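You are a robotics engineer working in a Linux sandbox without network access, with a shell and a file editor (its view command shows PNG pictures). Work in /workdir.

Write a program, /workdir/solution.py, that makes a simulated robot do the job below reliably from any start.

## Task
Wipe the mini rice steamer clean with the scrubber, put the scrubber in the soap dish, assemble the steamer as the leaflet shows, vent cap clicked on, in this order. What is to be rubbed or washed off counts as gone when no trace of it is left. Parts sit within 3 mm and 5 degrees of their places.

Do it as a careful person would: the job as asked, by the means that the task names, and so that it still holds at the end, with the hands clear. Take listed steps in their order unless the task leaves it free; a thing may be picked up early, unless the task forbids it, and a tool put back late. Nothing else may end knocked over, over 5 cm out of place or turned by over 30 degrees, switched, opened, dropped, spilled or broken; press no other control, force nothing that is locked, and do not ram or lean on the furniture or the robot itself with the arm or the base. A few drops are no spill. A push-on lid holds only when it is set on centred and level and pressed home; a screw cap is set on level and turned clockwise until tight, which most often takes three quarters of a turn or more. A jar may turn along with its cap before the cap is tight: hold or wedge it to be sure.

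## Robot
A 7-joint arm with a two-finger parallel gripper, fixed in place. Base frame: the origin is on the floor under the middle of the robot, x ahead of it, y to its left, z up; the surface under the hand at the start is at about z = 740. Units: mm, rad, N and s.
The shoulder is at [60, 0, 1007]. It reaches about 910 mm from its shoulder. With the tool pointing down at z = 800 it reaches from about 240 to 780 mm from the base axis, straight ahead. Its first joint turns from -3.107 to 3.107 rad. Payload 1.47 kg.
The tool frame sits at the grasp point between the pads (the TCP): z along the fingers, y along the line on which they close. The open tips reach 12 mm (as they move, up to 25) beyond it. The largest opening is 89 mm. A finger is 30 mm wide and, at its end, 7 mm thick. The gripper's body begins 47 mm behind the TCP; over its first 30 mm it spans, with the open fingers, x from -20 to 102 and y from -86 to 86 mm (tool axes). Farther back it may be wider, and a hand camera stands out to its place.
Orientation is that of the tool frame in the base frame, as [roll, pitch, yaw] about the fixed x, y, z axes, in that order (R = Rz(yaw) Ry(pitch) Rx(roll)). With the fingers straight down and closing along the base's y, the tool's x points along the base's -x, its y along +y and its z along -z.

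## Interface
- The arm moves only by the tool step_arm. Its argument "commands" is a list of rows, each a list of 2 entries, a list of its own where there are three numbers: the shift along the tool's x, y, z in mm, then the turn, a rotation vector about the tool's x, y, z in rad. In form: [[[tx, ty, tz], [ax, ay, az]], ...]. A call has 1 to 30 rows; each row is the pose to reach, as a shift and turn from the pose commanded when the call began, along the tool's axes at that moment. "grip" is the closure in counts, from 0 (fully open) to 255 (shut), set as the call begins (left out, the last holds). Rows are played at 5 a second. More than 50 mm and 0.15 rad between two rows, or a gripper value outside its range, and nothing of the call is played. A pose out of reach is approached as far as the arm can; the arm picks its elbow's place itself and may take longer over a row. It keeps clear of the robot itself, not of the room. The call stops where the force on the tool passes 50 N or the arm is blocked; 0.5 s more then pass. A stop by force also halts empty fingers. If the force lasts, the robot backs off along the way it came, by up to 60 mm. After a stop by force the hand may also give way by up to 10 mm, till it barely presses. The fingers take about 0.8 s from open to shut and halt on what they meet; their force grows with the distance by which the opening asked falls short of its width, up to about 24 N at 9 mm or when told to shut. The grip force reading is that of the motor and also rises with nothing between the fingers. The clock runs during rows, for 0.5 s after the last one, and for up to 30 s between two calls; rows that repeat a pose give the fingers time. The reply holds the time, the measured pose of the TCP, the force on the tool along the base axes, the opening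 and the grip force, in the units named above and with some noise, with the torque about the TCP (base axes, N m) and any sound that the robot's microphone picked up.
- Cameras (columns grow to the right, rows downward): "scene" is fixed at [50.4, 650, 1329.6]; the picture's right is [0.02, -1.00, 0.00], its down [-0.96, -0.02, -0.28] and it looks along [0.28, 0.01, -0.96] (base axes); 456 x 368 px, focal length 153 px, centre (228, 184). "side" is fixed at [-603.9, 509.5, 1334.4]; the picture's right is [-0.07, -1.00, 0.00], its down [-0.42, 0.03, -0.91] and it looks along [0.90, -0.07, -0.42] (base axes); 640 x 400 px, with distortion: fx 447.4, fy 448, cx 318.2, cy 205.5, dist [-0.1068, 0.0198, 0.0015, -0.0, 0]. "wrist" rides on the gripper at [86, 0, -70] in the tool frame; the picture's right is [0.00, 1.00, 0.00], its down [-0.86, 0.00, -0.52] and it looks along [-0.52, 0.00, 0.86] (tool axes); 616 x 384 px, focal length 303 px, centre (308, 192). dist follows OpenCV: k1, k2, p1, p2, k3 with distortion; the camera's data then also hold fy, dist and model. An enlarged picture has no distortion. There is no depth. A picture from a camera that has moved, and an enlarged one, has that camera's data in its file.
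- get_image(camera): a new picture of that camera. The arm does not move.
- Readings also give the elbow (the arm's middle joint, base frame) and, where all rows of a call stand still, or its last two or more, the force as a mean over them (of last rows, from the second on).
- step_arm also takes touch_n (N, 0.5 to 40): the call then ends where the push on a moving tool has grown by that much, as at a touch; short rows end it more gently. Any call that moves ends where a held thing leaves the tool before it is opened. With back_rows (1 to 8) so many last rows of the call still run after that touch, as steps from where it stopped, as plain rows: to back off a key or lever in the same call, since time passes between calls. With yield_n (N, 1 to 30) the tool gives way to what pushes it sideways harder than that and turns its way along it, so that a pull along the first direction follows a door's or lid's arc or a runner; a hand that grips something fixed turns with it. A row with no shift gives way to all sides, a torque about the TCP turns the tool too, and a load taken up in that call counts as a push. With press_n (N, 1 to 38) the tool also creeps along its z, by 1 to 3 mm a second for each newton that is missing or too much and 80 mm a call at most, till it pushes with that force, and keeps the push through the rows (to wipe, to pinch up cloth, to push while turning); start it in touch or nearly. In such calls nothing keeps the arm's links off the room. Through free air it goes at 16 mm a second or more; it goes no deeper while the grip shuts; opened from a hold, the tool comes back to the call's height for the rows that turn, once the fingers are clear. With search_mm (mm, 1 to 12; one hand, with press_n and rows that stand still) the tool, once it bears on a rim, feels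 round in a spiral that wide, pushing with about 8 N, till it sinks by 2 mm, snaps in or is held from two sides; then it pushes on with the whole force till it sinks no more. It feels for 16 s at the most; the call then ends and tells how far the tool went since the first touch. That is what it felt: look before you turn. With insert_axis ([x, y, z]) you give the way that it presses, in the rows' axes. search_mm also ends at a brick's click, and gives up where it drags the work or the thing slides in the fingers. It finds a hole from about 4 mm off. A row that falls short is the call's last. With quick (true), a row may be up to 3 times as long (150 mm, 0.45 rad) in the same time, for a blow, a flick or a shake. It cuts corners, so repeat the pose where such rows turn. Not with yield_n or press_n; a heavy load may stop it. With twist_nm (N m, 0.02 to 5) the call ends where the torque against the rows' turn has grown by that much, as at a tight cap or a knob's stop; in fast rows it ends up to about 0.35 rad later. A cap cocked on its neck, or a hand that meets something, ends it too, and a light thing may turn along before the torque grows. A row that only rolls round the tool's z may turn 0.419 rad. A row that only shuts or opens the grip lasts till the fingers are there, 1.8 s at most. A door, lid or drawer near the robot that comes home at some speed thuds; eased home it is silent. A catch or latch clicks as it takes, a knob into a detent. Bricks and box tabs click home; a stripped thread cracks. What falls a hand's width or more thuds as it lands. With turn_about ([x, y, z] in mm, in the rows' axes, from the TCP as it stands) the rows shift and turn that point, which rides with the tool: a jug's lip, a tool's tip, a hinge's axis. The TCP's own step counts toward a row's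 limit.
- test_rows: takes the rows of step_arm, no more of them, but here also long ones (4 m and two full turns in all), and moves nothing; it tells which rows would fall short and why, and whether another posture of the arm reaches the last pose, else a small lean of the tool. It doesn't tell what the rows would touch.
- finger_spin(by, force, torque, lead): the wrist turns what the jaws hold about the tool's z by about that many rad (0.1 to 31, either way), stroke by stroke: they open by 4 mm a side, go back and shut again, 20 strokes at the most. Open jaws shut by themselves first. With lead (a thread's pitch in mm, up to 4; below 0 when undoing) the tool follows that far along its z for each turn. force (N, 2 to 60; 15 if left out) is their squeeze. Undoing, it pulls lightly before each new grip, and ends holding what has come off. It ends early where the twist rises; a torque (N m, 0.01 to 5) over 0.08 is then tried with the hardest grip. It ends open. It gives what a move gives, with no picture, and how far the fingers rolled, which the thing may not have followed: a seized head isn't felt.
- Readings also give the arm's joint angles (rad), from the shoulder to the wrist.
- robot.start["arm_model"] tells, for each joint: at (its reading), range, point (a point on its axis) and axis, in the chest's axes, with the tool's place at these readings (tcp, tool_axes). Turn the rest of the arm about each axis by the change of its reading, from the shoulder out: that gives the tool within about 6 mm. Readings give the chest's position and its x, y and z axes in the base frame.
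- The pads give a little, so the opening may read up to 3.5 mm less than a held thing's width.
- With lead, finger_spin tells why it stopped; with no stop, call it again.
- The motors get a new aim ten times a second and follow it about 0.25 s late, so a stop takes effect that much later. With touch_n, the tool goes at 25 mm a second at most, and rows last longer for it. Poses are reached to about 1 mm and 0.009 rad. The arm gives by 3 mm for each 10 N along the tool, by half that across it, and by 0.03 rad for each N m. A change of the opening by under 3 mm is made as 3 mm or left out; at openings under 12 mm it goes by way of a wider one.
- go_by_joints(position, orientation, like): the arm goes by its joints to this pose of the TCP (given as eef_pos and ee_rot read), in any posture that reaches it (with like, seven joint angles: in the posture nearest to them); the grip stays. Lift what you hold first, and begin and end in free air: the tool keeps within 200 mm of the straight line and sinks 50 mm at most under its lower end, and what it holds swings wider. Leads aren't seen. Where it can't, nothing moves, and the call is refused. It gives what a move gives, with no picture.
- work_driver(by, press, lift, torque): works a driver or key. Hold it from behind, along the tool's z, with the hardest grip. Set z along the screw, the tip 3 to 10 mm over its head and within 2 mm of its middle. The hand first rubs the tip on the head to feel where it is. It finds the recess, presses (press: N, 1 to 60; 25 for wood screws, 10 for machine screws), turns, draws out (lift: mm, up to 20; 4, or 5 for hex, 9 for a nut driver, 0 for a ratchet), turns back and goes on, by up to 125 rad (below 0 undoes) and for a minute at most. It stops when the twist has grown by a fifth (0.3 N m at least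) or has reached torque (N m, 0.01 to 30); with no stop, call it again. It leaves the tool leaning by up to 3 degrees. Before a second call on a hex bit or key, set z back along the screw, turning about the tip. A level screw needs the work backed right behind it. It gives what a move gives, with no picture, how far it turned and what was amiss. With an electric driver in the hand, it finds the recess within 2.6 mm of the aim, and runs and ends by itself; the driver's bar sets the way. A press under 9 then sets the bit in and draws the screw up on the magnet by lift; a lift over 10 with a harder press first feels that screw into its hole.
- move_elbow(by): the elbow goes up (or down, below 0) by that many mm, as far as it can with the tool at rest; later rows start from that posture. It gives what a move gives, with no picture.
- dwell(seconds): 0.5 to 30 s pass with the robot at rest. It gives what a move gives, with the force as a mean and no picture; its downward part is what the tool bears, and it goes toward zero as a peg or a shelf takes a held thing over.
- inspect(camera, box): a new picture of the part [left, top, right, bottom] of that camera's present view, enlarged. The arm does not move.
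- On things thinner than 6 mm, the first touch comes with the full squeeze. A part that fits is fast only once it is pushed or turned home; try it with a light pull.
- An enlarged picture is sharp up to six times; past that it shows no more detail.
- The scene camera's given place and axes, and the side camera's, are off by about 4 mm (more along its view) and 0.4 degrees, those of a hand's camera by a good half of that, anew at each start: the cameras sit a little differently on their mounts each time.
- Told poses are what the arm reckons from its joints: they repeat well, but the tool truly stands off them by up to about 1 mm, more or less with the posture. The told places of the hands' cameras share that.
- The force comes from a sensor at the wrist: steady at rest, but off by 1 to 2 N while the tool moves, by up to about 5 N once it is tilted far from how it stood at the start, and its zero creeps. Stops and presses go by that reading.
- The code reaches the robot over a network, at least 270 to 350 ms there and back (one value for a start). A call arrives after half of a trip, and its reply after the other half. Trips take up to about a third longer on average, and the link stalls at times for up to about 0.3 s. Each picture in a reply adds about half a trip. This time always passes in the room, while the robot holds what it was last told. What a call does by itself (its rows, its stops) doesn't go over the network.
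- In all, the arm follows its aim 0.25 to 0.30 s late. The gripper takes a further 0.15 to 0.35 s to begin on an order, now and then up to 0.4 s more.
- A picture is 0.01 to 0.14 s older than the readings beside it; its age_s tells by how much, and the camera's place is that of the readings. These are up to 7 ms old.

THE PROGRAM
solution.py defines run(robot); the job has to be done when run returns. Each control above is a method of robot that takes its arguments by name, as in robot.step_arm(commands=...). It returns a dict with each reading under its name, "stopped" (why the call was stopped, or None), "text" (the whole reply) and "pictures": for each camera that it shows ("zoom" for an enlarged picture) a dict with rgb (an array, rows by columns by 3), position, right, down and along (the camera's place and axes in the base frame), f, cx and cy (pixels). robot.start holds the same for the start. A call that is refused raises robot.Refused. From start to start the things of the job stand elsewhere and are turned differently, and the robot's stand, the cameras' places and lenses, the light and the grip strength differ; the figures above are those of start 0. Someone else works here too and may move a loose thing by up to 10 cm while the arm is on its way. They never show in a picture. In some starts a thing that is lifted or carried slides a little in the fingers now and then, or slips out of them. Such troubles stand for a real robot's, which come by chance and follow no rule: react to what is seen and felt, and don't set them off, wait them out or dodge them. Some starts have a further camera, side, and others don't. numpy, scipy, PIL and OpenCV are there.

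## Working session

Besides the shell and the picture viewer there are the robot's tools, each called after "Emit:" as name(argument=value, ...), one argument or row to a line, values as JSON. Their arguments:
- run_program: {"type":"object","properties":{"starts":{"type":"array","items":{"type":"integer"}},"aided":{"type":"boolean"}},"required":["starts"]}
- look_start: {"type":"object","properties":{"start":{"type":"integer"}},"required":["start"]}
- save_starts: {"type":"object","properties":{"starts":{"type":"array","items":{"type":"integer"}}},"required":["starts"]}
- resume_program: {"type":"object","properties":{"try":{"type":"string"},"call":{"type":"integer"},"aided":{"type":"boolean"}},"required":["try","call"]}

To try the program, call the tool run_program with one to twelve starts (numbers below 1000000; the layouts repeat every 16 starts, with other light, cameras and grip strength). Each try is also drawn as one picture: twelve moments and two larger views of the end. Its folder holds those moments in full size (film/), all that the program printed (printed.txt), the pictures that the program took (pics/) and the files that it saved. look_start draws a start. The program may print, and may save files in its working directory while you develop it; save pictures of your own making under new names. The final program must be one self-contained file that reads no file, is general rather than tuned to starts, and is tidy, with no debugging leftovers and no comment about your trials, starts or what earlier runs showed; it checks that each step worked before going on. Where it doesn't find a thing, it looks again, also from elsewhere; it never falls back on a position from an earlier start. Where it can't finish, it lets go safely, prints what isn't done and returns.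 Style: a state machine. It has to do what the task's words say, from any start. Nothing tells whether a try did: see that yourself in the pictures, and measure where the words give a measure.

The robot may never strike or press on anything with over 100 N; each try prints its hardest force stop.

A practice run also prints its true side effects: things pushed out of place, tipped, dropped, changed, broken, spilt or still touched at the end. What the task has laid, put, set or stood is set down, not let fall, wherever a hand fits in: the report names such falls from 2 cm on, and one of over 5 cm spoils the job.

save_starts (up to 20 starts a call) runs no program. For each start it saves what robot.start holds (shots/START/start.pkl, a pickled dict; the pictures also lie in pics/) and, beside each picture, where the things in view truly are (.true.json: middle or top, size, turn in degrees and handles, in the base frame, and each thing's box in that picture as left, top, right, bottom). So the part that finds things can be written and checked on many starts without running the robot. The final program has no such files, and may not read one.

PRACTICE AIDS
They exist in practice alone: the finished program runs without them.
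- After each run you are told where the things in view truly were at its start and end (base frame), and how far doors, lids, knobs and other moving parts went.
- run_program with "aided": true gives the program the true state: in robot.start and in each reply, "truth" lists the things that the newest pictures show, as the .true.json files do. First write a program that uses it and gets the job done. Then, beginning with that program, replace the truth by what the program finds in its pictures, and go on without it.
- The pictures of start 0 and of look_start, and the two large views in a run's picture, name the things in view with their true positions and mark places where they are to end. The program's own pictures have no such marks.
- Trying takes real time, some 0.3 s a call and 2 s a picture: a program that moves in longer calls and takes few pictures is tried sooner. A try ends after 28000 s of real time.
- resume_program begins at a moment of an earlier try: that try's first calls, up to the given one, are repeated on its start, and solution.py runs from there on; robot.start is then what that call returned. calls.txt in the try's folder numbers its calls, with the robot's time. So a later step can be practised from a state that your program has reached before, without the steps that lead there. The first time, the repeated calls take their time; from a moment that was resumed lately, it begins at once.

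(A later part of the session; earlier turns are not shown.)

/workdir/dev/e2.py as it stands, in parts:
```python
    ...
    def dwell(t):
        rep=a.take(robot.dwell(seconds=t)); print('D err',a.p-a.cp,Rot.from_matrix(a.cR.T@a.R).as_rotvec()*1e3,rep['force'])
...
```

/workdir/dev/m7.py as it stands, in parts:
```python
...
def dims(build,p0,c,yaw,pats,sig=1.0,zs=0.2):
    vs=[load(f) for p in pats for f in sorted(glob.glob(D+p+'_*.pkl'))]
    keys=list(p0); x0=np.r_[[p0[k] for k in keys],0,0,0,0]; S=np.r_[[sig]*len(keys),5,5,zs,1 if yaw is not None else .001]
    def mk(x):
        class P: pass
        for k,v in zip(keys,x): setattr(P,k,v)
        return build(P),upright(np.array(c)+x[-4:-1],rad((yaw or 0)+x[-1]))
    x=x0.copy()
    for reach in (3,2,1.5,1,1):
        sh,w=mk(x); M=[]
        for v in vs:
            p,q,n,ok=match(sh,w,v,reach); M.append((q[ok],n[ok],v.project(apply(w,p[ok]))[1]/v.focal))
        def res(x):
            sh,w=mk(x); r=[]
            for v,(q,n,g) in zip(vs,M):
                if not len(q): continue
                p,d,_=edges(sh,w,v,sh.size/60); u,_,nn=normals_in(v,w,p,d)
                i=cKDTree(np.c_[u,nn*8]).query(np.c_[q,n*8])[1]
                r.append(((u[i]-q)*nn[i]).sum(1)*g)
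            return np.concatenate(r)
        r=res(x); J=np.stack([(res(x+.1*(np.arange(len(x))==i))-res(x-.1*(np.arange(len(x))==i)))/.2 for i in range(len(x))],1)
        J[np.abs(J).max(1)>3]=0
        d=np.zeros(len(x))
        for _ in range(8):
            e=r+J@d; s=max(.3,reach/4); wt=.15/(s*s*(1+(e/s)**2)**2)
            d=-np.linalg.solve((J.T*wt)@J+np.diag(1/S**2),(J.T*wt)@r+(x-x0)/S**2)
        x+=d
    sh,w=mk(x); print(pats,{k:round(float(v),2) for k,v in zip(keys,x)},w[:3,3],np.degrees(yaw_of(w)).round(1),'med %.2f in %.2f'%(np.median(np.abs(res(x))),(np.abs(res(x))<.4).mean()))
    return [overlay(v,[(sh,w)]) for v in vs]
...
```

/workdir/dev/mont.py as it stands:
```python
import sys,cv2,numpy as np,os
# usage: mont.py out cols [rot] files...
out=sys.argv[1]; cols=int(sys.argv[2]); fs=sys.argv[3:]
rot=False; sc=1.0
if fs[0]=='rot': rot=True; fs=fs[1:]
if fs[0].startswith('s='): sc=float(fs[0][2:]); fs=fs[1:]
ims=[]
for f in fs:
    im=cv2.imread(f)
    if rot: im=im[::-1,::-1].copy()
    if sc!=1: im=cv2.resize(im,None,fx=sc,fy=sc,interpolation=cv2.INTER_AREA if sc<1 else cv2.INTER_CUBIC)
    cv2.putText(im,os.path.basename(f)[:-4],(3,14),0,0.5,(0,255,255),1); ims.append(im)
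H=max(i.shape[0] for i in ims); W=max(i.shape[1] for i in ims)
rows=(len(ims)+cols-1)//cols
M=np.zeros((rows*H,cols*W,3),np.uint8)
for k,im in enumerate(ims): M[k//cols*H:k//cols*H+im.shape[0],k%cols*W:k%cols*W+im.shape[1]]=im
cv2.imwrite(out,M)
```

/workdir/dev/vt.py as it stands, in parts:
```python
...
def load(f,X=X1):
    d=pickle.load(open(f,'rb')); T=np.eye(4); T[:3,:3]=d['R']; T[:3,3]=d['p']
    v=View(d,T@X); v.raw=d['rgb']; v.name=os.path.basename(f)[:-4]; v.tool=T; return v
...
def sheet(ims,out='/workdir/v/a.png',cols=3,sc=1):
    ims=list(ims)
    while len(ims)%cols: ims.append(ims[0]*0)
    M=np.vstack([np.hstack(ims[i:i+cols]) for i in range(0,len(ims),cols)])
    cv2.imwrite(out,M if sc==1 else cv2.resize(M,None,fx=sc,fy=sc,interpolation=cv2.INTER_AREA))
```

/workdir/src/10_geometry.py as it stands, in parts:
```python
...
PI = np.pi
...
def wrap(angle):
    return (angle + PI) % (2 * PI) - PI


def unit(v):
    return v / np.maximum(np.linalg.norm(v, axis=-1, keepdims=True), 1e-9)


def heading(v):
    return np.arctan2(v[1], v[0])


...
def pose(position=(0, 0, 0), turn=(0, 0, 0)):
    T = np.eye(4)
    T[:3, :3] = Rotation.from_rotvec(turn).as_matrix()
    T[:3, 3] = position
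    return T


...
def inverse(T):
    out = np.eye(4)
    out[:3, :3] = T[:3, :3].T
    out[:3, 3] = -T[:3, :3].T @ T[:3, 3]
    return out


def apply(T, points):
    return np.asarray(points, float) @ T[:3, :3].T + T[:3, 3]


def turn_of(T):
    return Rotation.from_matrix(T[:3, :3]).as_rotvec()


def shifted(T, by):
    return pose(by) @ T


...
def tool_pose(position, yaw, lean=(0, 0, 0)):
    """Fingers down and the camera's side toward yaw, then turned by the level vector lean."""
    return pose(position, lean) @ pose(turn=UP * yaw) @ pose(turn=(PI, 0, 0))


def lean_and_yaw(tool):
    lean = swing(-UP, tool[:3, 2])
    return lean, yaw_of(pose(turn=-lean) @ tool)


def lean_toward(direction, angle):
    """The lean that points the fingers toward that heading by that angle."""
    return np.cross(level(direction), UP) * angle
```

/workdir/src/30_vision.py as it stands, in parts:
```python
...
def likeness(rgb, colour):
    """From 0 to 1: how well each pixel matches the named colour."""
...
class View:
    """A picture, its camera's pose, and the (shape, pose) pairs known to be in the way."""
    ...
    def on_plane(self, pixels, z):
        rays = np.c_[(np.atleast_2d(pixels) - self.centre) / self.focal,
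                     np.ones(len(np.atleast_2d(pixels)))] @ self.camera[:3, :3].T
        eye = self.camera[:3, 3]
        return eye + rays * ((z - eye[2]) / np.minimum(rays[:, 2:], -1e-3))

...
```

```bash
cd /workdir/dev; sed -i 's/x0=np.r_\[\[p0\[k\] for k in keys\],0,0,0,0\];/x0=np.r_[[p0[k] for k in keys],0,0,0,0].astype(float);/' m7.py; time python m7.py 2>&1 | tail -30; ls ../runs/006_start1/*.pkl | xargs -n1 basename | tr '\n' ' '; cat base.py; cat ../shots/1/pics/*scene.true.json | head -c 3000
```

```text
['valve'] {'r': 9.22, 'h': 20.58, 'c0': 1.43, 'c1': 1.29} [367.29 458.04 743.61] -0.0 med 0.04 in 1.00
['cap'] {'r': 18.91, 'r0': 18.88, 'h': 26.57} [ 373.4  -173.62  743.65] -0.0 med 0.10 in 0.86
['cup'] {'a0': 12.12, 'b0': 24.96, 'a': 12.83, 'b': 25.57, 'r': 4.31, 'h': 46.95} [286.09 -37.28 739.78] -147.3 med 0.07 in 0.93
['dish'] {'a0': 52.53, 'b0': 32.09, 'a': 55.02, 'b': 35.1, 'r': 16.47, 'h': 12.42} [277.49  95.77 739.77] 52.6 med 0.11 in 0.96
['scrubber'] {'s': 7.95, 'k0': 86.45, 'k': 11.77, 'k1': 91.88, 'k2': 124.63, 't': 8.07, 'h': 129.29, 'r0': 22.66, 'r': 22.87, 'z': 18.73, 'z2': 30.0} [549.61 253.44 743.59] 0.0 med 0.12 in 0.94
['pot'] {'r': 73.6, 'h': 86.43, 't': 2.36, 'i': 64.76} [321.55 321.55 743.59] 0.0 med 0.08 in 0.95
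['basket'] {'r': 72.82, 'h': 34.36, 't': 2.49, 'i': 60.39, 'p': 7.91, 'ph': 34.33} [ 330.9  -294.15  743.55] 0.0 med 0.08 in 0.99
['ring'] {'r': 85.4, 'c': 1.67, 'h': 16.11, 'i': 76.24, 'z0': 1.78, 'z1': 13.95, 'i2': 77.0} [ 511.54 -197.85  743.6 ] 0.0 med 0.16 in 0.86
['lid', 'socket'] {'r0': 92.02, 'z0': 5.25, 'r': 91.64, 'z1': 15.58, 'z2': 20.19, 'z3': 24.0, 'z4': 27.0, 'tw': 11.72, 'tl': 105.09, 't0': 5.84, 't1': 12.62, 'so': 14.33, 'si': 11.51, 'sh': 41.43, 'sy': 41.9, 'hy': -9.0, 'hz': 56.5, 'hr': 6.5, 'hx': 24.0} [502.28 395.41 743.62] 22.9 med 0.15 in 0.81
['holder'] {'b': 3.16, 'w': 29.76, 'h': 54.36, 'l0': 8.26, 'l1': 11.07, 'c0': 5.48, 'c1': 14.89, 's0': -8.89, 's1': 0.25, 'sw': 26.99} [288.62 461.67 743.6 ] -20.2 med 0.11 in 0.91
['paddle'] {'a': 13.72, 'b': 17.92, 'c': 21.63, 'd': 24.71, 'e': 24.71, 'f': 19.48, 'g': 8.42, 'z0': 4.21, 'z1': 8.55, 'x0': -7.27, 'h0': 7.67, 'h1': 9.45, 'h2': 8.04, 'h3': 4.58, 'x1': 79.11, 'z2': 1.02, 'z3': 12.18} [ 512.89 -337.85  743.6 ] 0.6 med 0.07 in 0.93
['steamer', 'rail', 'pocket', 'fork'] {'px': 124.33, 'py': 29.84, 'pz0': 55.5, 'pz': 78.73, 'sx': -118.46, 'sy': 19.54, 'sz0': 53.35, 'sz': 55.5, 'f0': -102.31, 'f1': -98.86, 'fy': 10.8, 'fz': 87.9, 't0': -101.49, 't1': -100.53, 'ty': 6.18, 'tz': 96.07, 'w': 69.51, 'd': 120.4, 'r': 91.69, 'lz': 126.18, 'k0': 15.85, 'k1': 18.52, 'y0': 93.33, 'y1': 105.97, 'kz': 143.27, 'ix0': 94.07, 'ix1': 121.71, 'iy': 27.02} [469.44  68.49 740.  ] -90.1 med 0.18 in 0.79
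basket_0.pkl basket_1.pkl basket_2.pkl cap_0.pkl cap_1.pkl cap_2.pkl cup_0.pkl cup_3.pkl dish_0.pkl dish_1.pkl dish_2.pkl fork_0.pkl fork_1.pkl fork_2.pkl holder_0.pkl holder_1.pkl holder_2.pkl holder_3.pkl holder_4.pkl lid_0.pkl lid_1.pkl lid_2.pkl lid_3.pkl lid_4.pkl paddle_1.pkl paddle_2.pkl paddle_3.pkl pocket_0.pkl pocket_1.pkl pocket_2.pkl pocket_3.pkl pot_0.pkl pot_1.pkl pot_2.pkl rail_0.pkl rail_1.pkl rail_2.pkl rail_3.pkl ring_0.pkl ring_1.pkl ring_2.pkl ring_3.pkl scrubber_0.pkl scrubber_1.pkl scrubber_2.pkl socket_0.pkl socket_1.pkl socket_3.pkl steamer_0.pkl steamer_1.pkl steamer_2.pkl steamer_3.pkl steamer_4.pkl steamer_5.pkl steamer_6.pkl valve_0.pkl valve_1.pkl valve_2.pkl valve_3.pkl import numpy as np, cv2, pickle, os, time
from scipy.spatial.transform import Rotation as Rot
rad=np.radians
CAM_T = np.array([86.,0,-70.7])
CAM_R = np.array([[0,1,0],[-0.855,0,-0.5187],[-0.5187,0,0.855]]).T  # columns right, down, along
def wrap(a): return (a+np.pi)%(2*np.pi)-np.pi
def down(yaw):
    c,s=np.cos(yaw),np.sin(yaw)
    return np.array([[c,s,0],[s,-c,0],[0,0,-1.]])
def rv(v): return Rot.from_rotvec(v).as_matrix()
def split(R):
    z=R[:,2]; ax=np.cross([0,0,-1.],z); n=np.linalg.norm(ax)
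    sw=ax/n*np.arctan2(n,-z[2]) if n>1e-9 else np.zeros(3)
    x=rv(-sw)@R[:,0]
    return sw,np.arctan2(x[1],x[0])
def azim(p): return np.arctan2(p[1],p[0]-60)
def pitched(yaw,a):
    """a>0: the tool's z leans toward its own +x side (camera goes up and looks more straight down)"""
    return down(yaw)@rv([0,a,0])

class Arm:
    def __init__(s, robot):
        s.r=robot; s.last=robot.start; s.n=0
        s.take(robot.start); s.cp=s.p.copy(); s.cR=s.R.copy()
    def take(s,rep):
        s.last=rep
        if 'eef_pos' in rep:
            s.p=np.array(rep['eef_pos'],float); s.R=Rot.from_euler('xyz',rep['ee_rot']).as_matrix(); s.q=np.array(rep['joint angles'])
        return rep
    def path(s,p,R,step,turn):
        p=np.array(p,float)
        s0,y0=split(s.R); s1,y1=split(R)
        g=azim(s.p)-s.q[6]; y0=g+wrap(y0-g)
        if abs(wrap(y1-y0))<0.5 and np.linalg.norm(p-s.p)<150: y1=y0+wrap(y1-y0)
        else: y1=azim(p)+wrap(y1-azim(p))
        n=int(max(1,np.ceil(np.linalg.norm(p-s.p)/step),np.ceil((abs(y1-y0)+np.linalg.norm(s1-s0))/turn)))
        return [(s.p+(p-s.p)*t, rv(s0+(s1-s0)*t)@down(y0+(y1-y0)*t)) for t in np.arange(1,n+1)/n]
    def play(s,poses,**kw):
        while poses:
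            rows=[[(s.R.T@(p-s.p)).tolist(),Rot.from_matrix(s.R.T@R).as_rotvec().tolist()] for p,R in poses[:20]]
            rep=s.take(s.r.step_arm(commands=rows,**kw)); poses=poses[20:]
            if rep['stopped']: break
        return rep
    def move(s,p,R=None,step=45.,turn=0.14,**kw):
        R=s.R if R is None else R
        rep=s.play(s.path(p,R,step,turn),**kw)
        print('move',np.round(p,1),'->',s.p,'dR %.3f'%Rot.from_matrix(s.R.T@R).magnitude(),rep['stopped'],'F',rep['force'],'T',rep['torque'],'gap',rep['finger_gap'],'q',s.q)
        return rep
    def view(s,P,az,th,d,safe=1020):
        R=pitched(rad(az),rad(31.24-th)); a=(R@CAM_R)[:,2]
        p=np.array(P,float)-d*a-R@CAM_T
        if safe:
            if s.p[2]<safe-5: s.move([s.p[0],s.p[1],safe])
            if p[2]<safe: s.move([p[0],p[1],safe],R)
        return s.move(p,R)
    def save(s,name,pic):
        pic=dict(pic); pic['p']=s.p; pic['R']=s.R; pic['q']=s.q
        pickle.dump(pic,open(name+'.pkl','wb')); cv2.imwrite(name+'.png',pic['rgb'][...,::-1])
    def zoom(s,name,P,half,cam='wrist'):
        Rc=s.R@CAM_R; pc=s.p+s.R@CAM_T
        q=Rc.T@(np.array(P,float)-pc); u=308+302.8*q[0]/q[2]; v=192+302.8*q[1]/q[2]; h=max(32,302.8*half/q[2]); w=h*616/384
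        box=[int(max(0,u-w)),int(max(0,v-h)),int(min(616,u+w)),int(min(384,v+h))]
        pic=s.r.inspect(camera='wrist',box=box)['pictures']['zoom']
        s.save(name,pic); return pic
    def pic(s,name,cam='wrist'):
        pic=s.r.get_image(camera=cam)['pictures'][cam]; s.save(name,pic); return pic
{"time_s": 0.0, "things": [{"name": "scrubber", "centre": [549.0, 252.0, 809.0], "size": [46.0, 46.0, 130.0], "yaw": 85.0, "tilt": 0, "foot_top_z": [744.0, 874.0], "box": [224, 184, 234, 207]}, {"name": "mini rice steamer", "centre": [470.0, 65.0, 812.0], "size": [244.0, 211.0, 144.0], "yaw": -90.0, "tilt": 0, "foot_top_z": [740.0, 884.0], "box": [248, 166, 299, 216]}, {"name": "wand dish", "top": [277.0, 95.0, 744.0], "size": [100.0, 60.0], "yaw": 52.0}, {"name": "mini steamer pot", "centre": [322.0, 321.0, 787.0], "size": [147.0, 147.0, 87.0], "yaw": 85.0, "tilt": 0, "foot_top_z": [744.0, 831.0], "box": [219, 223, 260, 268]}, {"name": "steam basket", "centre": [330.0, -294.0, 761.0], "size": [145.0, 145.0, 35.0], "yaw": 90.0, "tilt": 0, "foot_top_z": [744.0, 779.0], "box": [334, 180, 368, 205]}, {"name": "sealing ring", "centre": [511.0, -198.0, 752.0], "size": [170.0, 170.0, 16.0], "yaw": 90.0, "tilt": 0, "foot_top_z": [744.0, 760.0], "box": [291, 166, 325, 190]}, {"name": "mini steamer lid", "centre": [500.0, 401.0, 776.0], "size": [184.0, 198.0, 63.0], "yaw": 23.0, "tilt": 0, "foot_top_z": [744.0, 807.0], "box": [183, 204, 226, 242]}, {"name": "steam valve", "centre": [368.0, 457.0, 754.0], "size": [19.0, 19.0, 21.0], "yaw": 85.0, "tilt": 0, "foot_top_z": [744.0, 765.0]}, {"name": "drip cup", "centre": [286.0, -38.0, 764.0], "size": [26.0, 52.0, 48.0], "yaw": -147.0, "tilt": 0, "foot_top_z": [740.0, 788.0], "box": [310, 212, 322, 228]}, {"name": "paddle holder", "centre":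 [289.0, 461.0, 771.0], "size": [23.0, 60.0, 55.0], "yaw": -20.0, "tilt": 0, "foot_top_z": [744.0, 799.0], "box": [200, 266, 218, 279]}, {"name": "mini rice paddle", "centre": [511.0, -338.0, 750.0], "size": [13.0, 50.0, 160.0], "yaw": 39.0, "tilt": 90, "foot_top_z": [744.0, 757.0], "box": [316, 160, 341, 180]}, {"name": "vent cap", "centre": [373.0, -174.0, 757.0], "size": [38.0, 38.0, 27.0], "yaw": 90.0, "tilt": 0, "foot_top_z": [744.0, 771.0], "box": [319, 192, 329, 201]}]}
real	0m31.161s
user	0m31.639s
sys	0m0.164s
```

View /workdir/start0/pics/000_side.png

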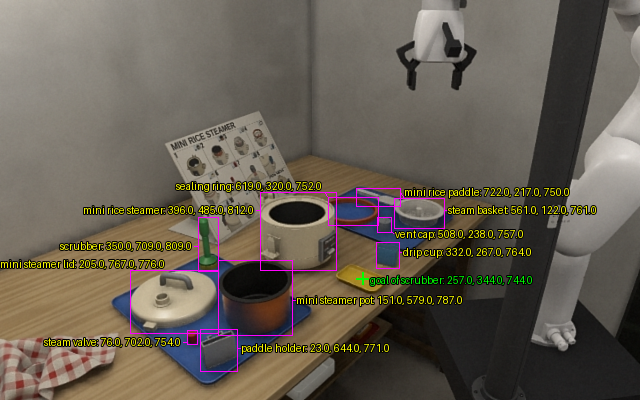

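```bash
cd /workdir/dev; python - <<'E'
exec(open('vt.py').read())
ims=pickle.load(open('/tmp/ims.pkl','rb'))
L=[ims['steamer'][i] for i in (0,1,4,7,8,11,12,15)]+[ims['lid'][0],ims['lid'][5],ims['ring'][0],ims['scrubber'][0]]
sheet(L,cols=3,sc=0.8)
E
```

```text
(no output)
```

View /workdir/v/a.png

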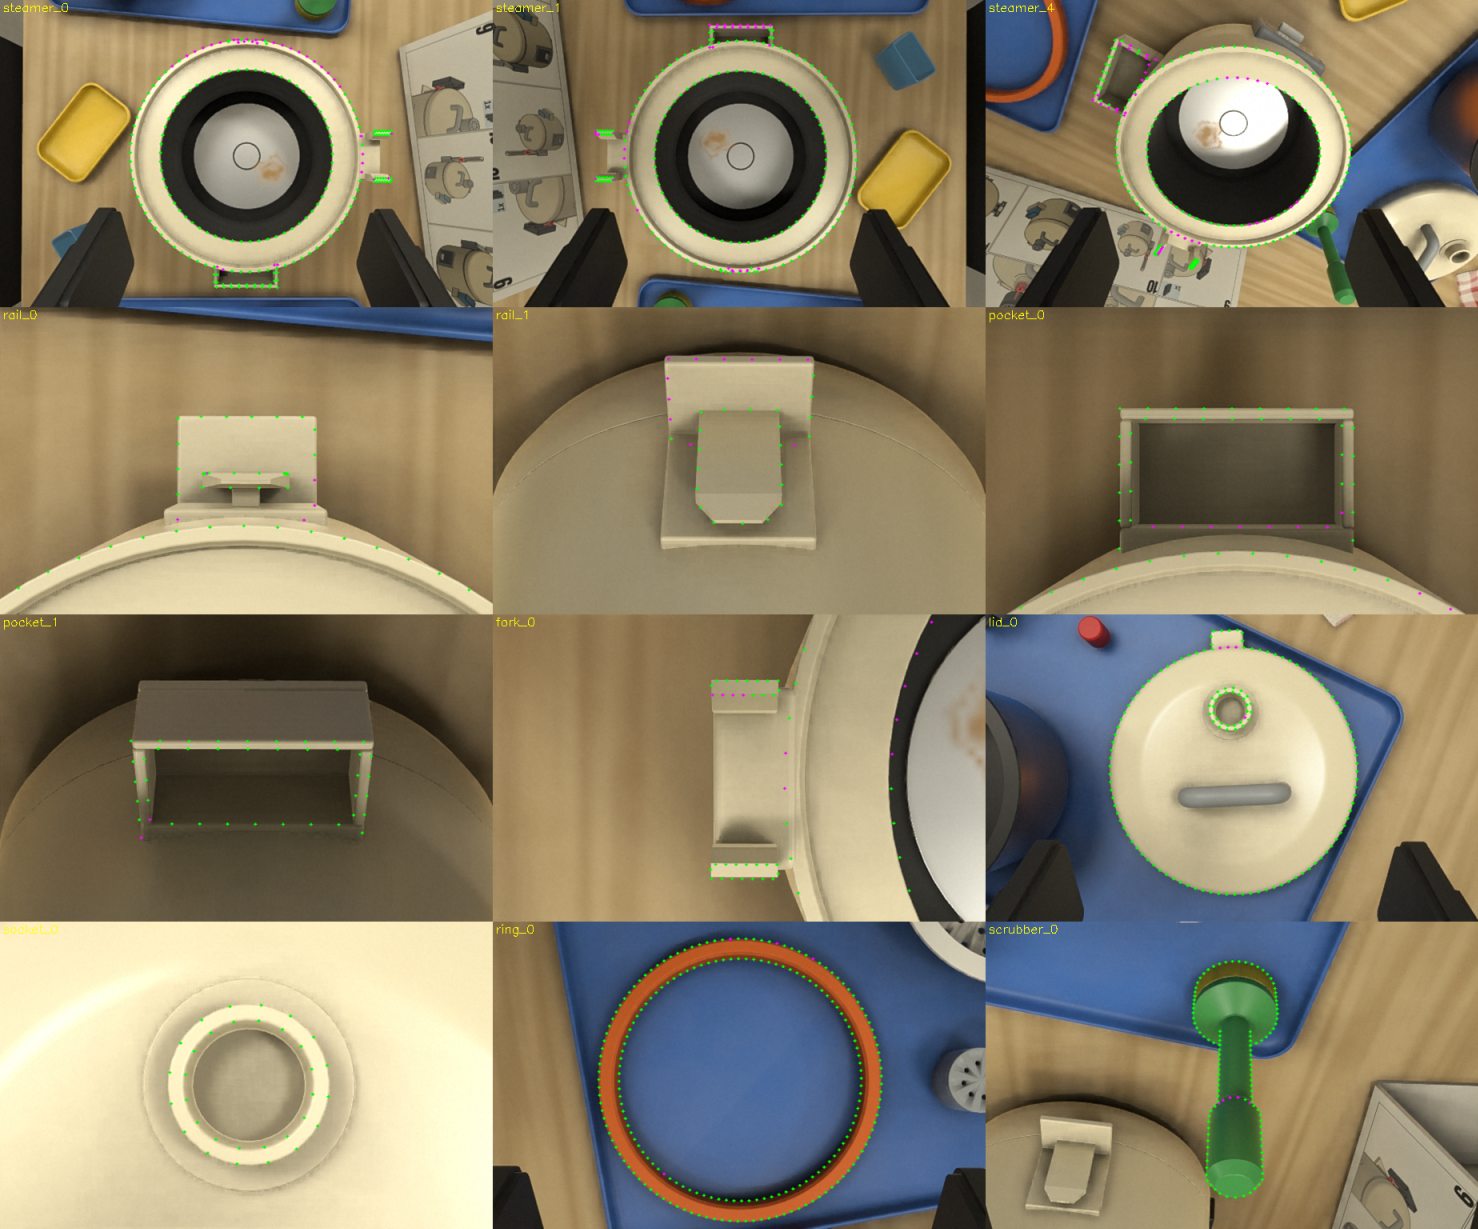

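```bash
cd /workdir; python dev/mont.py v/a.png 4 s=0.85 $(for i in $(seq 0 15); do ls shots/$i/pics/*scene.png; done); python - <<'E'
import pickle,numpy as np
for i in range(16):
    s=pickle.load(open(f'/workdir/shots/{i}/start.pkl','rb'))
    p=s['pictures']['scene']
    print(i,s['eef_pos'],np.round(s['ee_rot'],2),np.round(p['position']),np.round(p['along'],2),round(p['f']),list(s['pictures']),[k for k in p if k not in('rgb','position','right','down','along','f','cx','cy')])
E
```

```text
0 [344.2, 186.4, 1178.7] [-3.14  0.   -3.14] [  50.  650. 1330.] [ 0.28  0.01 -0.96] 153 ['scene', 'wrist', 'side'] ['age_s']
1 [367.5, 232.6, 1185.2] [ 3.14  0.   -3.14] [  51.  500. 1490.] [ 0.61 -0.3  -0.73] 194 ['scene', 'wrist', 'side'] ['age_s']
2 [354.8, -297.5, 1181.1] [3.14 0.   3.14] [  51.  499. 1489.] [ 0.45 -0.52 -0.72] 183 ['scene', 'wrist', 'side'] ['age_s']
3 [90.9, 388.1, 1114.3] [ 3.14  0.   -3.14] [ 220.  500. 1490.] [ 0.04 -0.18 -0.98] 209 ['scene', 'wrist', 'side'] ['age_s']
4 [143.4, 358.7, 1136.3] [-3.14  0.   -3.14] [ 400.  500. 1490.] [-0.18 -0.26 -0.95] 226 ['scene', 'wrist', 'side'] ['age_s']
5 [452.8, 95.8, 1149.6] [3.14 0.   3.14] [  51.  649. 1330.] [ 0.45 -0.72 -0.53] 236 ['scene', 'wrist', 'side'] ['age_s']
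6 [388.8, 26.9, 1150.9] [ 3.14  0.   -3.14] [ 220.  649. 1490.] [-0.14 -0.67 -0.73] 191 ['scene', 'wrist', 'side'] ['age_s']
7 [419.2, -234.5, 1128.9] [-3.14  0.   -3.14] [ 220.  499. 1489.] [ 0.43 -0.46 -0.77] 183 ['scene', 'wrist', 'side'] ['age_s']
8 [287.8, 141.1, 1186.3] [-3.14  0.    3.14] [ 400.  500. 1490.] [-0.33 -0.34 -0.88] 190 ['scene', 'wrist', 'side'] ['age_s']
9 [60.9, 400.0, 1120.2] [-3.14  0.   -3.14] [ 220.  500. 1489.] [-0.01 -0.25 -0.97] 227 ['scene', 'wrist', 'side'] ['age_s']
10 [203.2, 383.0, 1169.8] [ 3.14  0.   -3.14] [ 400.  500. 1490.] [-0.29 -0.27 -0.92] 208 ['scene', 'wrist', 'side'] ['age_s']
11 [302.4, 104.7, 1204.7] [-3.14 -0.   -3.14] [  50.  650. 1490.] [ 0.36 -0.38 -0.85] 153 ['scene', 'wrist', 'side'] ['age_s']
12 [329.3, 420.2, 1144.4] [ 3.14  0.   -3.14] [  50.  500. 1330.] [ 0.32 -0.17 -0.93] 153 ['scene', 'wrist', 'side'] ['age_s']
13 [394.3, -69.8, 1194.4] [3.14 0.   3.14] [ 220.  649. 1490.] [ 0.33 -0.47 -0.82] 153 ['scene', 'wrist', 'side'] ['age_s']
14 [83.6, 382.7, 1198.9] [-3.14  0.    3.14] [ 220.  500. 1490.] [-0.23 -0.21 -0.95] 169 ['scene', 'wrist', 'side'] ['age_s']
15 [361.7, 170.3, 1149.2] [3.14 0.   3.14] [ 220.  500. 1490.] [ 0.06 -0.37 -0.93] 181 ['scene', 'wrist', 'side'] ['age_s']
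```

View /workdir/v/a.png

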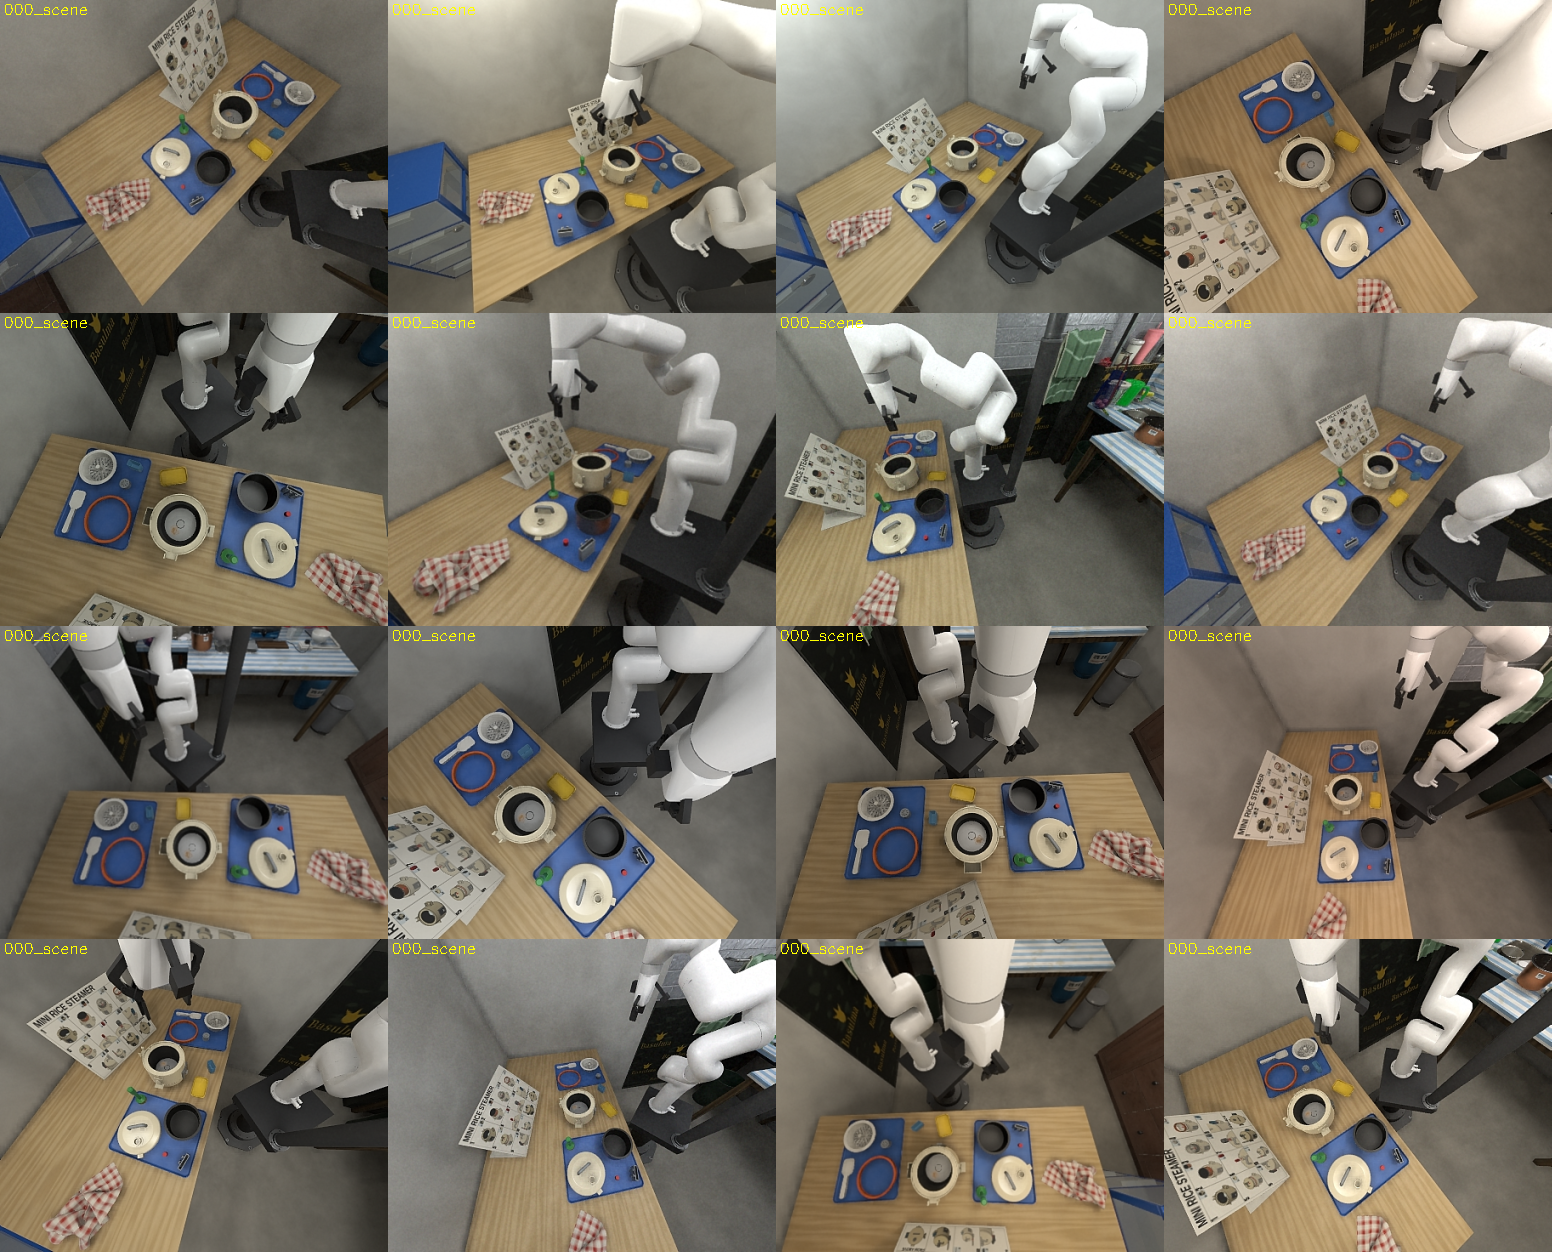

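```bash
cd /workdir; for r in runs/00[2-5]*; do echo $r; ls $r/*.png | xargs -n1 basename | tr '\n' ' '; echo; done; cat dev/e3.py | head -40; cat dev/mont.py
```

```text
runs/002_start1
film.png 
runs/003_start1
all.png film.png p00.png p01.png p02.png p03.png p10.png p11.png p12.png p13.png p20.png p21.png p22.png p23.png 
runs/004_start1
L0.png L1.png L2.png basket_a.png basket_top.png cap_a.png cup_a.png cup_top.png dish.png film.png holder_a.png holder_b.png holder_c.png holder_top.png lid_a.png lid_b.png lid_top.png paddle_a.png paddle_top.png pot_a.png pot_top.png ring_a.png ring_top.png scrub_a.png st_fork.png st_pocket_a.png st_pocket_top.png st_rail_a.png st_rail_b.png st_rail_top.png st_rim.png st_top.png st_top_fork.png st_top_in.png st_top_pocket.png st_top_rail.png valve_a.png 
runs/005_start1
cal00.png cal01.png cal02.png cal03.png cal04.png cal05.png cal06.png cal07.png cal08.png cal09.png cal10.png cal11.png cal12.png cal13.png film.png fing000.png fing060.png fing120.png fing180.png fing220.png fing255.png 
def run(robot):
    a=Arm(robot); ch=Chain(robot.start)
    def joints(p,R,q):
        a.take(robot.go_by_joints(position=list(map(float,p)),orientation=Rot.from_matrix(R).as_euler('xyz').tolist(),like=q.tolist()))
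        a.take(robot.dwell(seconds=0.5))
    def S(name,C,half,views,zmin=935):
        for k,(az,th) in enumerate(views):
            R=pitched(rad(az),rad(31.24-th)); al=(R@CAM_R)[:,2]
            p=np.array(C)-200*al-R@CAM_T
            if p[2]<zmin: p=p+al*(zmin-p[2])/al[2]
            q=ch.solve(p,R)
            if q is None or q[3]<0.7 or q[3]>3.0 or abs(q[6])>3 or q[5]<0.1 or np.hypot(p[0]-60,p[1])<250 or (p-250*R[:,2])[1]<-400: print('skip',name,az,th); continue
            try: joints(p,R,q)
            except robot.Refused as e: print(name,e); continue
            a.zoom(f'{name}_{k}',C,half)
    S('steamer',[470,68,850],130,[(90,0),(-90,0),(0,31),(150,31),(-150,31),(90,35),(-90,35)],zmin=1000)
    S('rail',[470,172,820],40,[(90,0),(90,45),(140,40),(50,35)],zmin=960)
    S('pocket',[470,-40,815],40,[(-90,0),(-90,45),(-140,40),(-50,35)],zmin=960)
    S('fork',[570,68,875],30,[(-90,0),(90,40),(160,40)],zmin=1000)
    S('scrubber',[549,252,810],75,[(100,45),(150,40),(-120,45)],zmin=970)
    S('lid',[502,395,770],110,[(110,0),(113,40),(170,50),(-130,45),(-70,31)],zmin=950)
    S('socket',[486,433,780],25,[(110,0),(113,35),(-130,45),(-70,31)],zmin=940)
    S('valve',[368,457,754],20,[(100,0),(100,40),(-100,45),(-30,31)])
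    S('holder',[289,461,775],42,[(100,0),(-20,35),(160,40),(70,31),(-100,40)])
    S('pot',[322,321,800],90,[(100,0),(120,45),(-20,35)],zmin=950)
    S('cup',[286,-38,764],42,[(-20,25),(-90,31),(90,31),(-50,45)])
    S('dish',[277,95,745],60,[(0,25),(90,31),(-60,35)],zmin=960)
    S('cap',[373,-174,757],27,[(0,25),(-100,35),(120,40)],zmin=945)
    S('basket',[331,-294,765],85,[(0,25),(90,31),(50,45)])
    S('ring',[511,-198,752],95,[(-100,0),(-120,35),(100,31),(0,31)],zmin=960)
    S('paddle',[511,-338,750],60,[(90,0),(90,40),(-130,31),(90,55)],zmin=945)
import sys,cv2,numpy as np,os
# usage: mont.py out cols [rot] files...
out=sys.argv[1]; cols=int(sys.argv[2]); fs=sys.argv[3:]
rot=False; sc=1.0
if fs[0]=='rot': rot=True; fs=fs[1:]
if fs[0].startswith('s='): sc=float(fs[0][2:]); fs=fs[1:]
ims=[]
for f in fs:
    im=cv2.imread(f)
    if rot: im=im[::-1,::-1].copy()
    if sc!=1: im=cv2.resize(im,None,fx=sc,fy=sc,interpolation=cv2.INTER_AREA if sc<1 else cv2.INTER_CUBIC)
    cv2.putText(im,os.path.basename(f)[:-4],(3,14),0,0.5,(0,255,255),1); ims.append(im)
H=max(i.shape[0] for i in ims); W=max(i.shape[1] for i in ims)
rows=(len(ims)+cols-1)//cols
M=np.zeros((rows*H,cols*W,3),np.uint8)
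for k,im in enumerate(ims): M[k//cols*H:k//cols*H+im.shape[0],k%cols*W:k%cols*W+im.shape[1]]=im
cv2.imwrite(out,M)
```

```bash
cd /workdir; cat > src/40_arm.py <<'E'
# ---------------------------------------------------------------------------------------
# The arm
# ---------------------------------------------------------------------------------------

class Chain:
    """The arm's joints, to tell which poses it reaches and in what posture."""

    def __init__(self, start):
        model = start['arm_model']
        chest = np.eye(4)
        chest[:3, :3], chest[:3, 3] = np.transpose(start['chest axes']), start['chest position']
        self.at = np.array(model['at'])
        self.low, self.high = np.transpose(model['range'])
        self.low[3] = 0.6  # never quite stretched out
        self.points = apply(chest, model['point'])
        self.axes = unit(np.array(model['axis']) @ chest[:3, :3].T)
        self.tool = chest @ pose(model['tcp'],
                                 Rotation.from_matrix(np.transpose(model['tool_axes'])).as_rotvec())
        self.shoulder = self.points[0]

    def azimuth(self, point):
        return heading(point - self.shoulder)

    def radius(self, point):
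        return np.hypot(*(point - self.shoulder)[:2])

    def forward(self, joints):
        """The tool's pose and its Jacobian."""
        turns = Rotation.from_rotvec(self.axes * (joints - self.at)[:, None]).as_matrix()
        T, points, axes = np.eye(4), np.zeros((7, 3)), np.zeros((7, 3))
        for i in range(7):
            points[i], axes[i] = apply(T, self.points[i]), T[:3, :3] @ self.axes[i]
            T[:3, 3] += T[:3, :3] @ (self.points[i] - turns[i] @ self.points[i])
            T[:3, :3] = T[:3, :3] @ turns[i]
        T = T @ self.tool
        return T, np.vstack([np.cross(axes, T[:3, 3] - points).T, axes.T])

    def solve(self, tool, swivel):
        azimuth = self.azimuth(tool[:3, 3])
        joints = np.array([azimuth, 0.1, swivel, 1.7, 0, 1.35, azimuth - lean_and_yaw(tool)[1]])
        free, scale = [0, 1, 3, 4, 5, 6], np.array([1, 1, 1, 250, 250, 250])
        for _ in range(30):
            T, J = self.forward(joints)
            miss = np.r_[tool[:3, 3] - T[:3, 3], turn_of(tool @ inverse(T))] * scale
            if np.abs(miss).max() < 0.2:
                joints[6] = wrap(joints[6])
                return joints
            J = J[:, free] * scale[:, None]
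            step = J.T @ np.linalg.solve(J @ J.T + 30 * np.eye(6), miss)
            joints[free] += step * min(1, 0.4 / np.abs(step).max())
        return None

    def posture(self, tool, margin=0.0):
        """Joint angles for a pose, the elbow as upright as the wrist's range allows, or None."""
        for swivel in (0, 0.35, -0.35, 0.7, -0.7):
            joints = self.solve(tool, swivel)
            if joints is None:
                return None
            room = np.minimum(joints - self.low, self.high - joints)
            if room[:6].min() > margin and room[6] > 0.08 + margin and joints[5] > -0.3:
                return joints
        return None


class Trouble(Exception):
    """A step did not go as it should have."""


class Arm:
    OPEN = 88.9

    def __init__(self, robot):
        self.robot, self.chain = robot, Chain(robot.start)
        self.note(robot.start)

    def note(self, reply):
        """Keeps the readings, and tells whether the call ran to its end."""
        self.tool = pose(reply['eef_pos'], Rotation.from_euler('xyz', reply['ee_rot']).as_rotvec())
        self.joints, self.force = np.array(reply['joint angles']), np.array(reply['force'])
        self.gap, self.reply = reply['finger_gap'], reply
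        return not reply.get('stopped')

    def rest(self, seconds=0.5):
        self.note(self.robot.dwell(seconds=seconds))

    def play(self, poses, **options):
        local = [inverse(self.tool) @ T for T in poses]
        rows = [[T[:3, 3].tolist(), turn_of(T).tolist()] for T in local]
        return self.note(self.robot.step_arm(commands=rows, **options))

    def slide(self, target, step=30.0, **options):
        """Goes along a straight line, by step mm in each row. False if it was stopped."""
        while True:
            shift = target[:3, 3] - self.tool[:3, 3]
            turn = turn_of(inverse(self.tool) @ target)
            count = int(max(np.linalg.norm(shift) / step, np.linalg.norm(turn) / 0.1)) + 1
            shares = np.arange(1, min(count, 30) + 1) / count
            if not self.play([shifted(self.tool, shift * s) @ pose(turn=turn * s) for s in shares],
                             **options):
                return False
            if count <= 30:
                return True

    def move(self, target, step=30.0):
        """A straight move through free air."""
        if not self.slide(target, step) or distance(self.tool, target) > 6:
            raise Trouble('the arm did not get through')

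    def swing_to(self, target):
        """Goes by the joints, in legs that keep the tool on an arc round the shoulder."""
        goal = self.chain.posture(target)
        if goal is None:
            raise Trouble('a pose is out of reach')
        start = self.joints
        legs = int(abs(goal[0] - start[0]) / 1.0) + 1
        for leg in range(1, legs + 1):
            joints = start + (goal - start) * leg / legs
            T = target if leg == legs else self.chain.forward(joints)[0]
            if not self.note(self.robot.go_by_joints(
                    position=T[:3, 3].tolist(), like=joints.tolist(),
                    orientation=Rotation.from_matrix(T[:3, :3]).as_euler('xyz').tolist())):
                raise Trouble('the arm did not get through')

    def set_gap(self, gap):
        counts = int(np.clip(round((self.OPEN - gap) / self.OPEN * 255), 0, 255))
        self.play([self.tool] * 4, grip=counts)
E
cat >> src/10_geometry.py <<'E'
def distance(a, b):
    return np.linalg.norm(a[:3, 3] - b[:3, 3])


E
cat > dev/e4.py <<'E'
import pickle
MOUNT=pose((85.7,0,-70.7),(0,-np.arcsin(.517),0))@pose(turn=(0,0,PI/2))
def camera_of(p):
    T=np.eye(4); T[:3,:3]=np.transpose([p['right'],p['down'],p['along']]); T[:3,3]=p['position']; return T
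def run(robot):
    arm=Arm(robot); ch=arm.chain
    def save(name,pic,extra={}):
        d=dict(pic); d['p']=arm.tool[:3,3]; d['R']=arm.tool[:3,:3]; d['gap']=arm.gap; d.update(extra)
        pickle.dump(d,open(name+'.pkl','wb')); cv2.imwrite(name+'.png',pic['rgb'][...,::-1])
    def look_at(P,dist,opts):
        az=ch.azimuth(P)
        for dy,lean in opts:
            R=tool_pose((0,0,0),az+dy,lean_toward(az+dy,lean)); C=R@MOUNT
            T=shifted(R,P-dist*C[:3,2]-C[:3,3])
            if ch.posture(T,0.05) is not None:
                arm.swing_to(T); arm.rest(); print(dy,lean,arm.joints,arm.tool[:3,3]); return True
        print('no pose',P); return False
    pic=robot.start['pictures']['scene']; v=View(pic,camera_of(pic))
    m=(likeness(v.rgb,'blue')>.5)
    yy,xx=np.nonzero(m); P=v.on_plane(np.c_[xx,yy],744); ok=(np.hypot(P[:,0]-60,P[:,1])<900)&(P[:,0]>-150)&(np.hypot(P[:,0]-60,P[:,1])>200)
    P=P[ok]; mid=P.mean(0); u=np.linalg.svd((P-mid)[::5,:2],full_matrices=False)[2][0]; s=(P-mid)[:,:2]@u
    ends=[P[s>0].mean(0),P[s<0].mean(0)]; mid=(ends[0]+ends[1])/2
    print(mid,ends)
    opts=[(0,.54),(0,.27),(0,0),(1.57,.54),(-1.57,.54)]
    for k,S in enumerate([ends[0],ends[1],mid]):
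        if look_at(S,420,opts):
            r=robot.get_image(camera='wrist'); save(f'survey{k}',r['pictures']['wrist'],{'truth':r.get('truth')})
    st=[t for t in r['truth'] if t['name']=='mini rice steamer'][0]; C=np.array([*st['centre'][:2],860.])
    for k,o in enumerate([(0,.54),(1.75,0),(-1.75,0),(-1.57,.54)]):
        if look_at(C,230,[o]):
            save(f'cal{k}',robot.get_image(camera='wrist')['pictures']['wrist'])
            if k==0: save('plate',robot.inspect(camera='wrist',box=[208,130,408,254])['pictures']['zoom'])
E
cat src/*.py dev/e4.py > solution.py; python -c "import solution"
```

```text
(no output)
```

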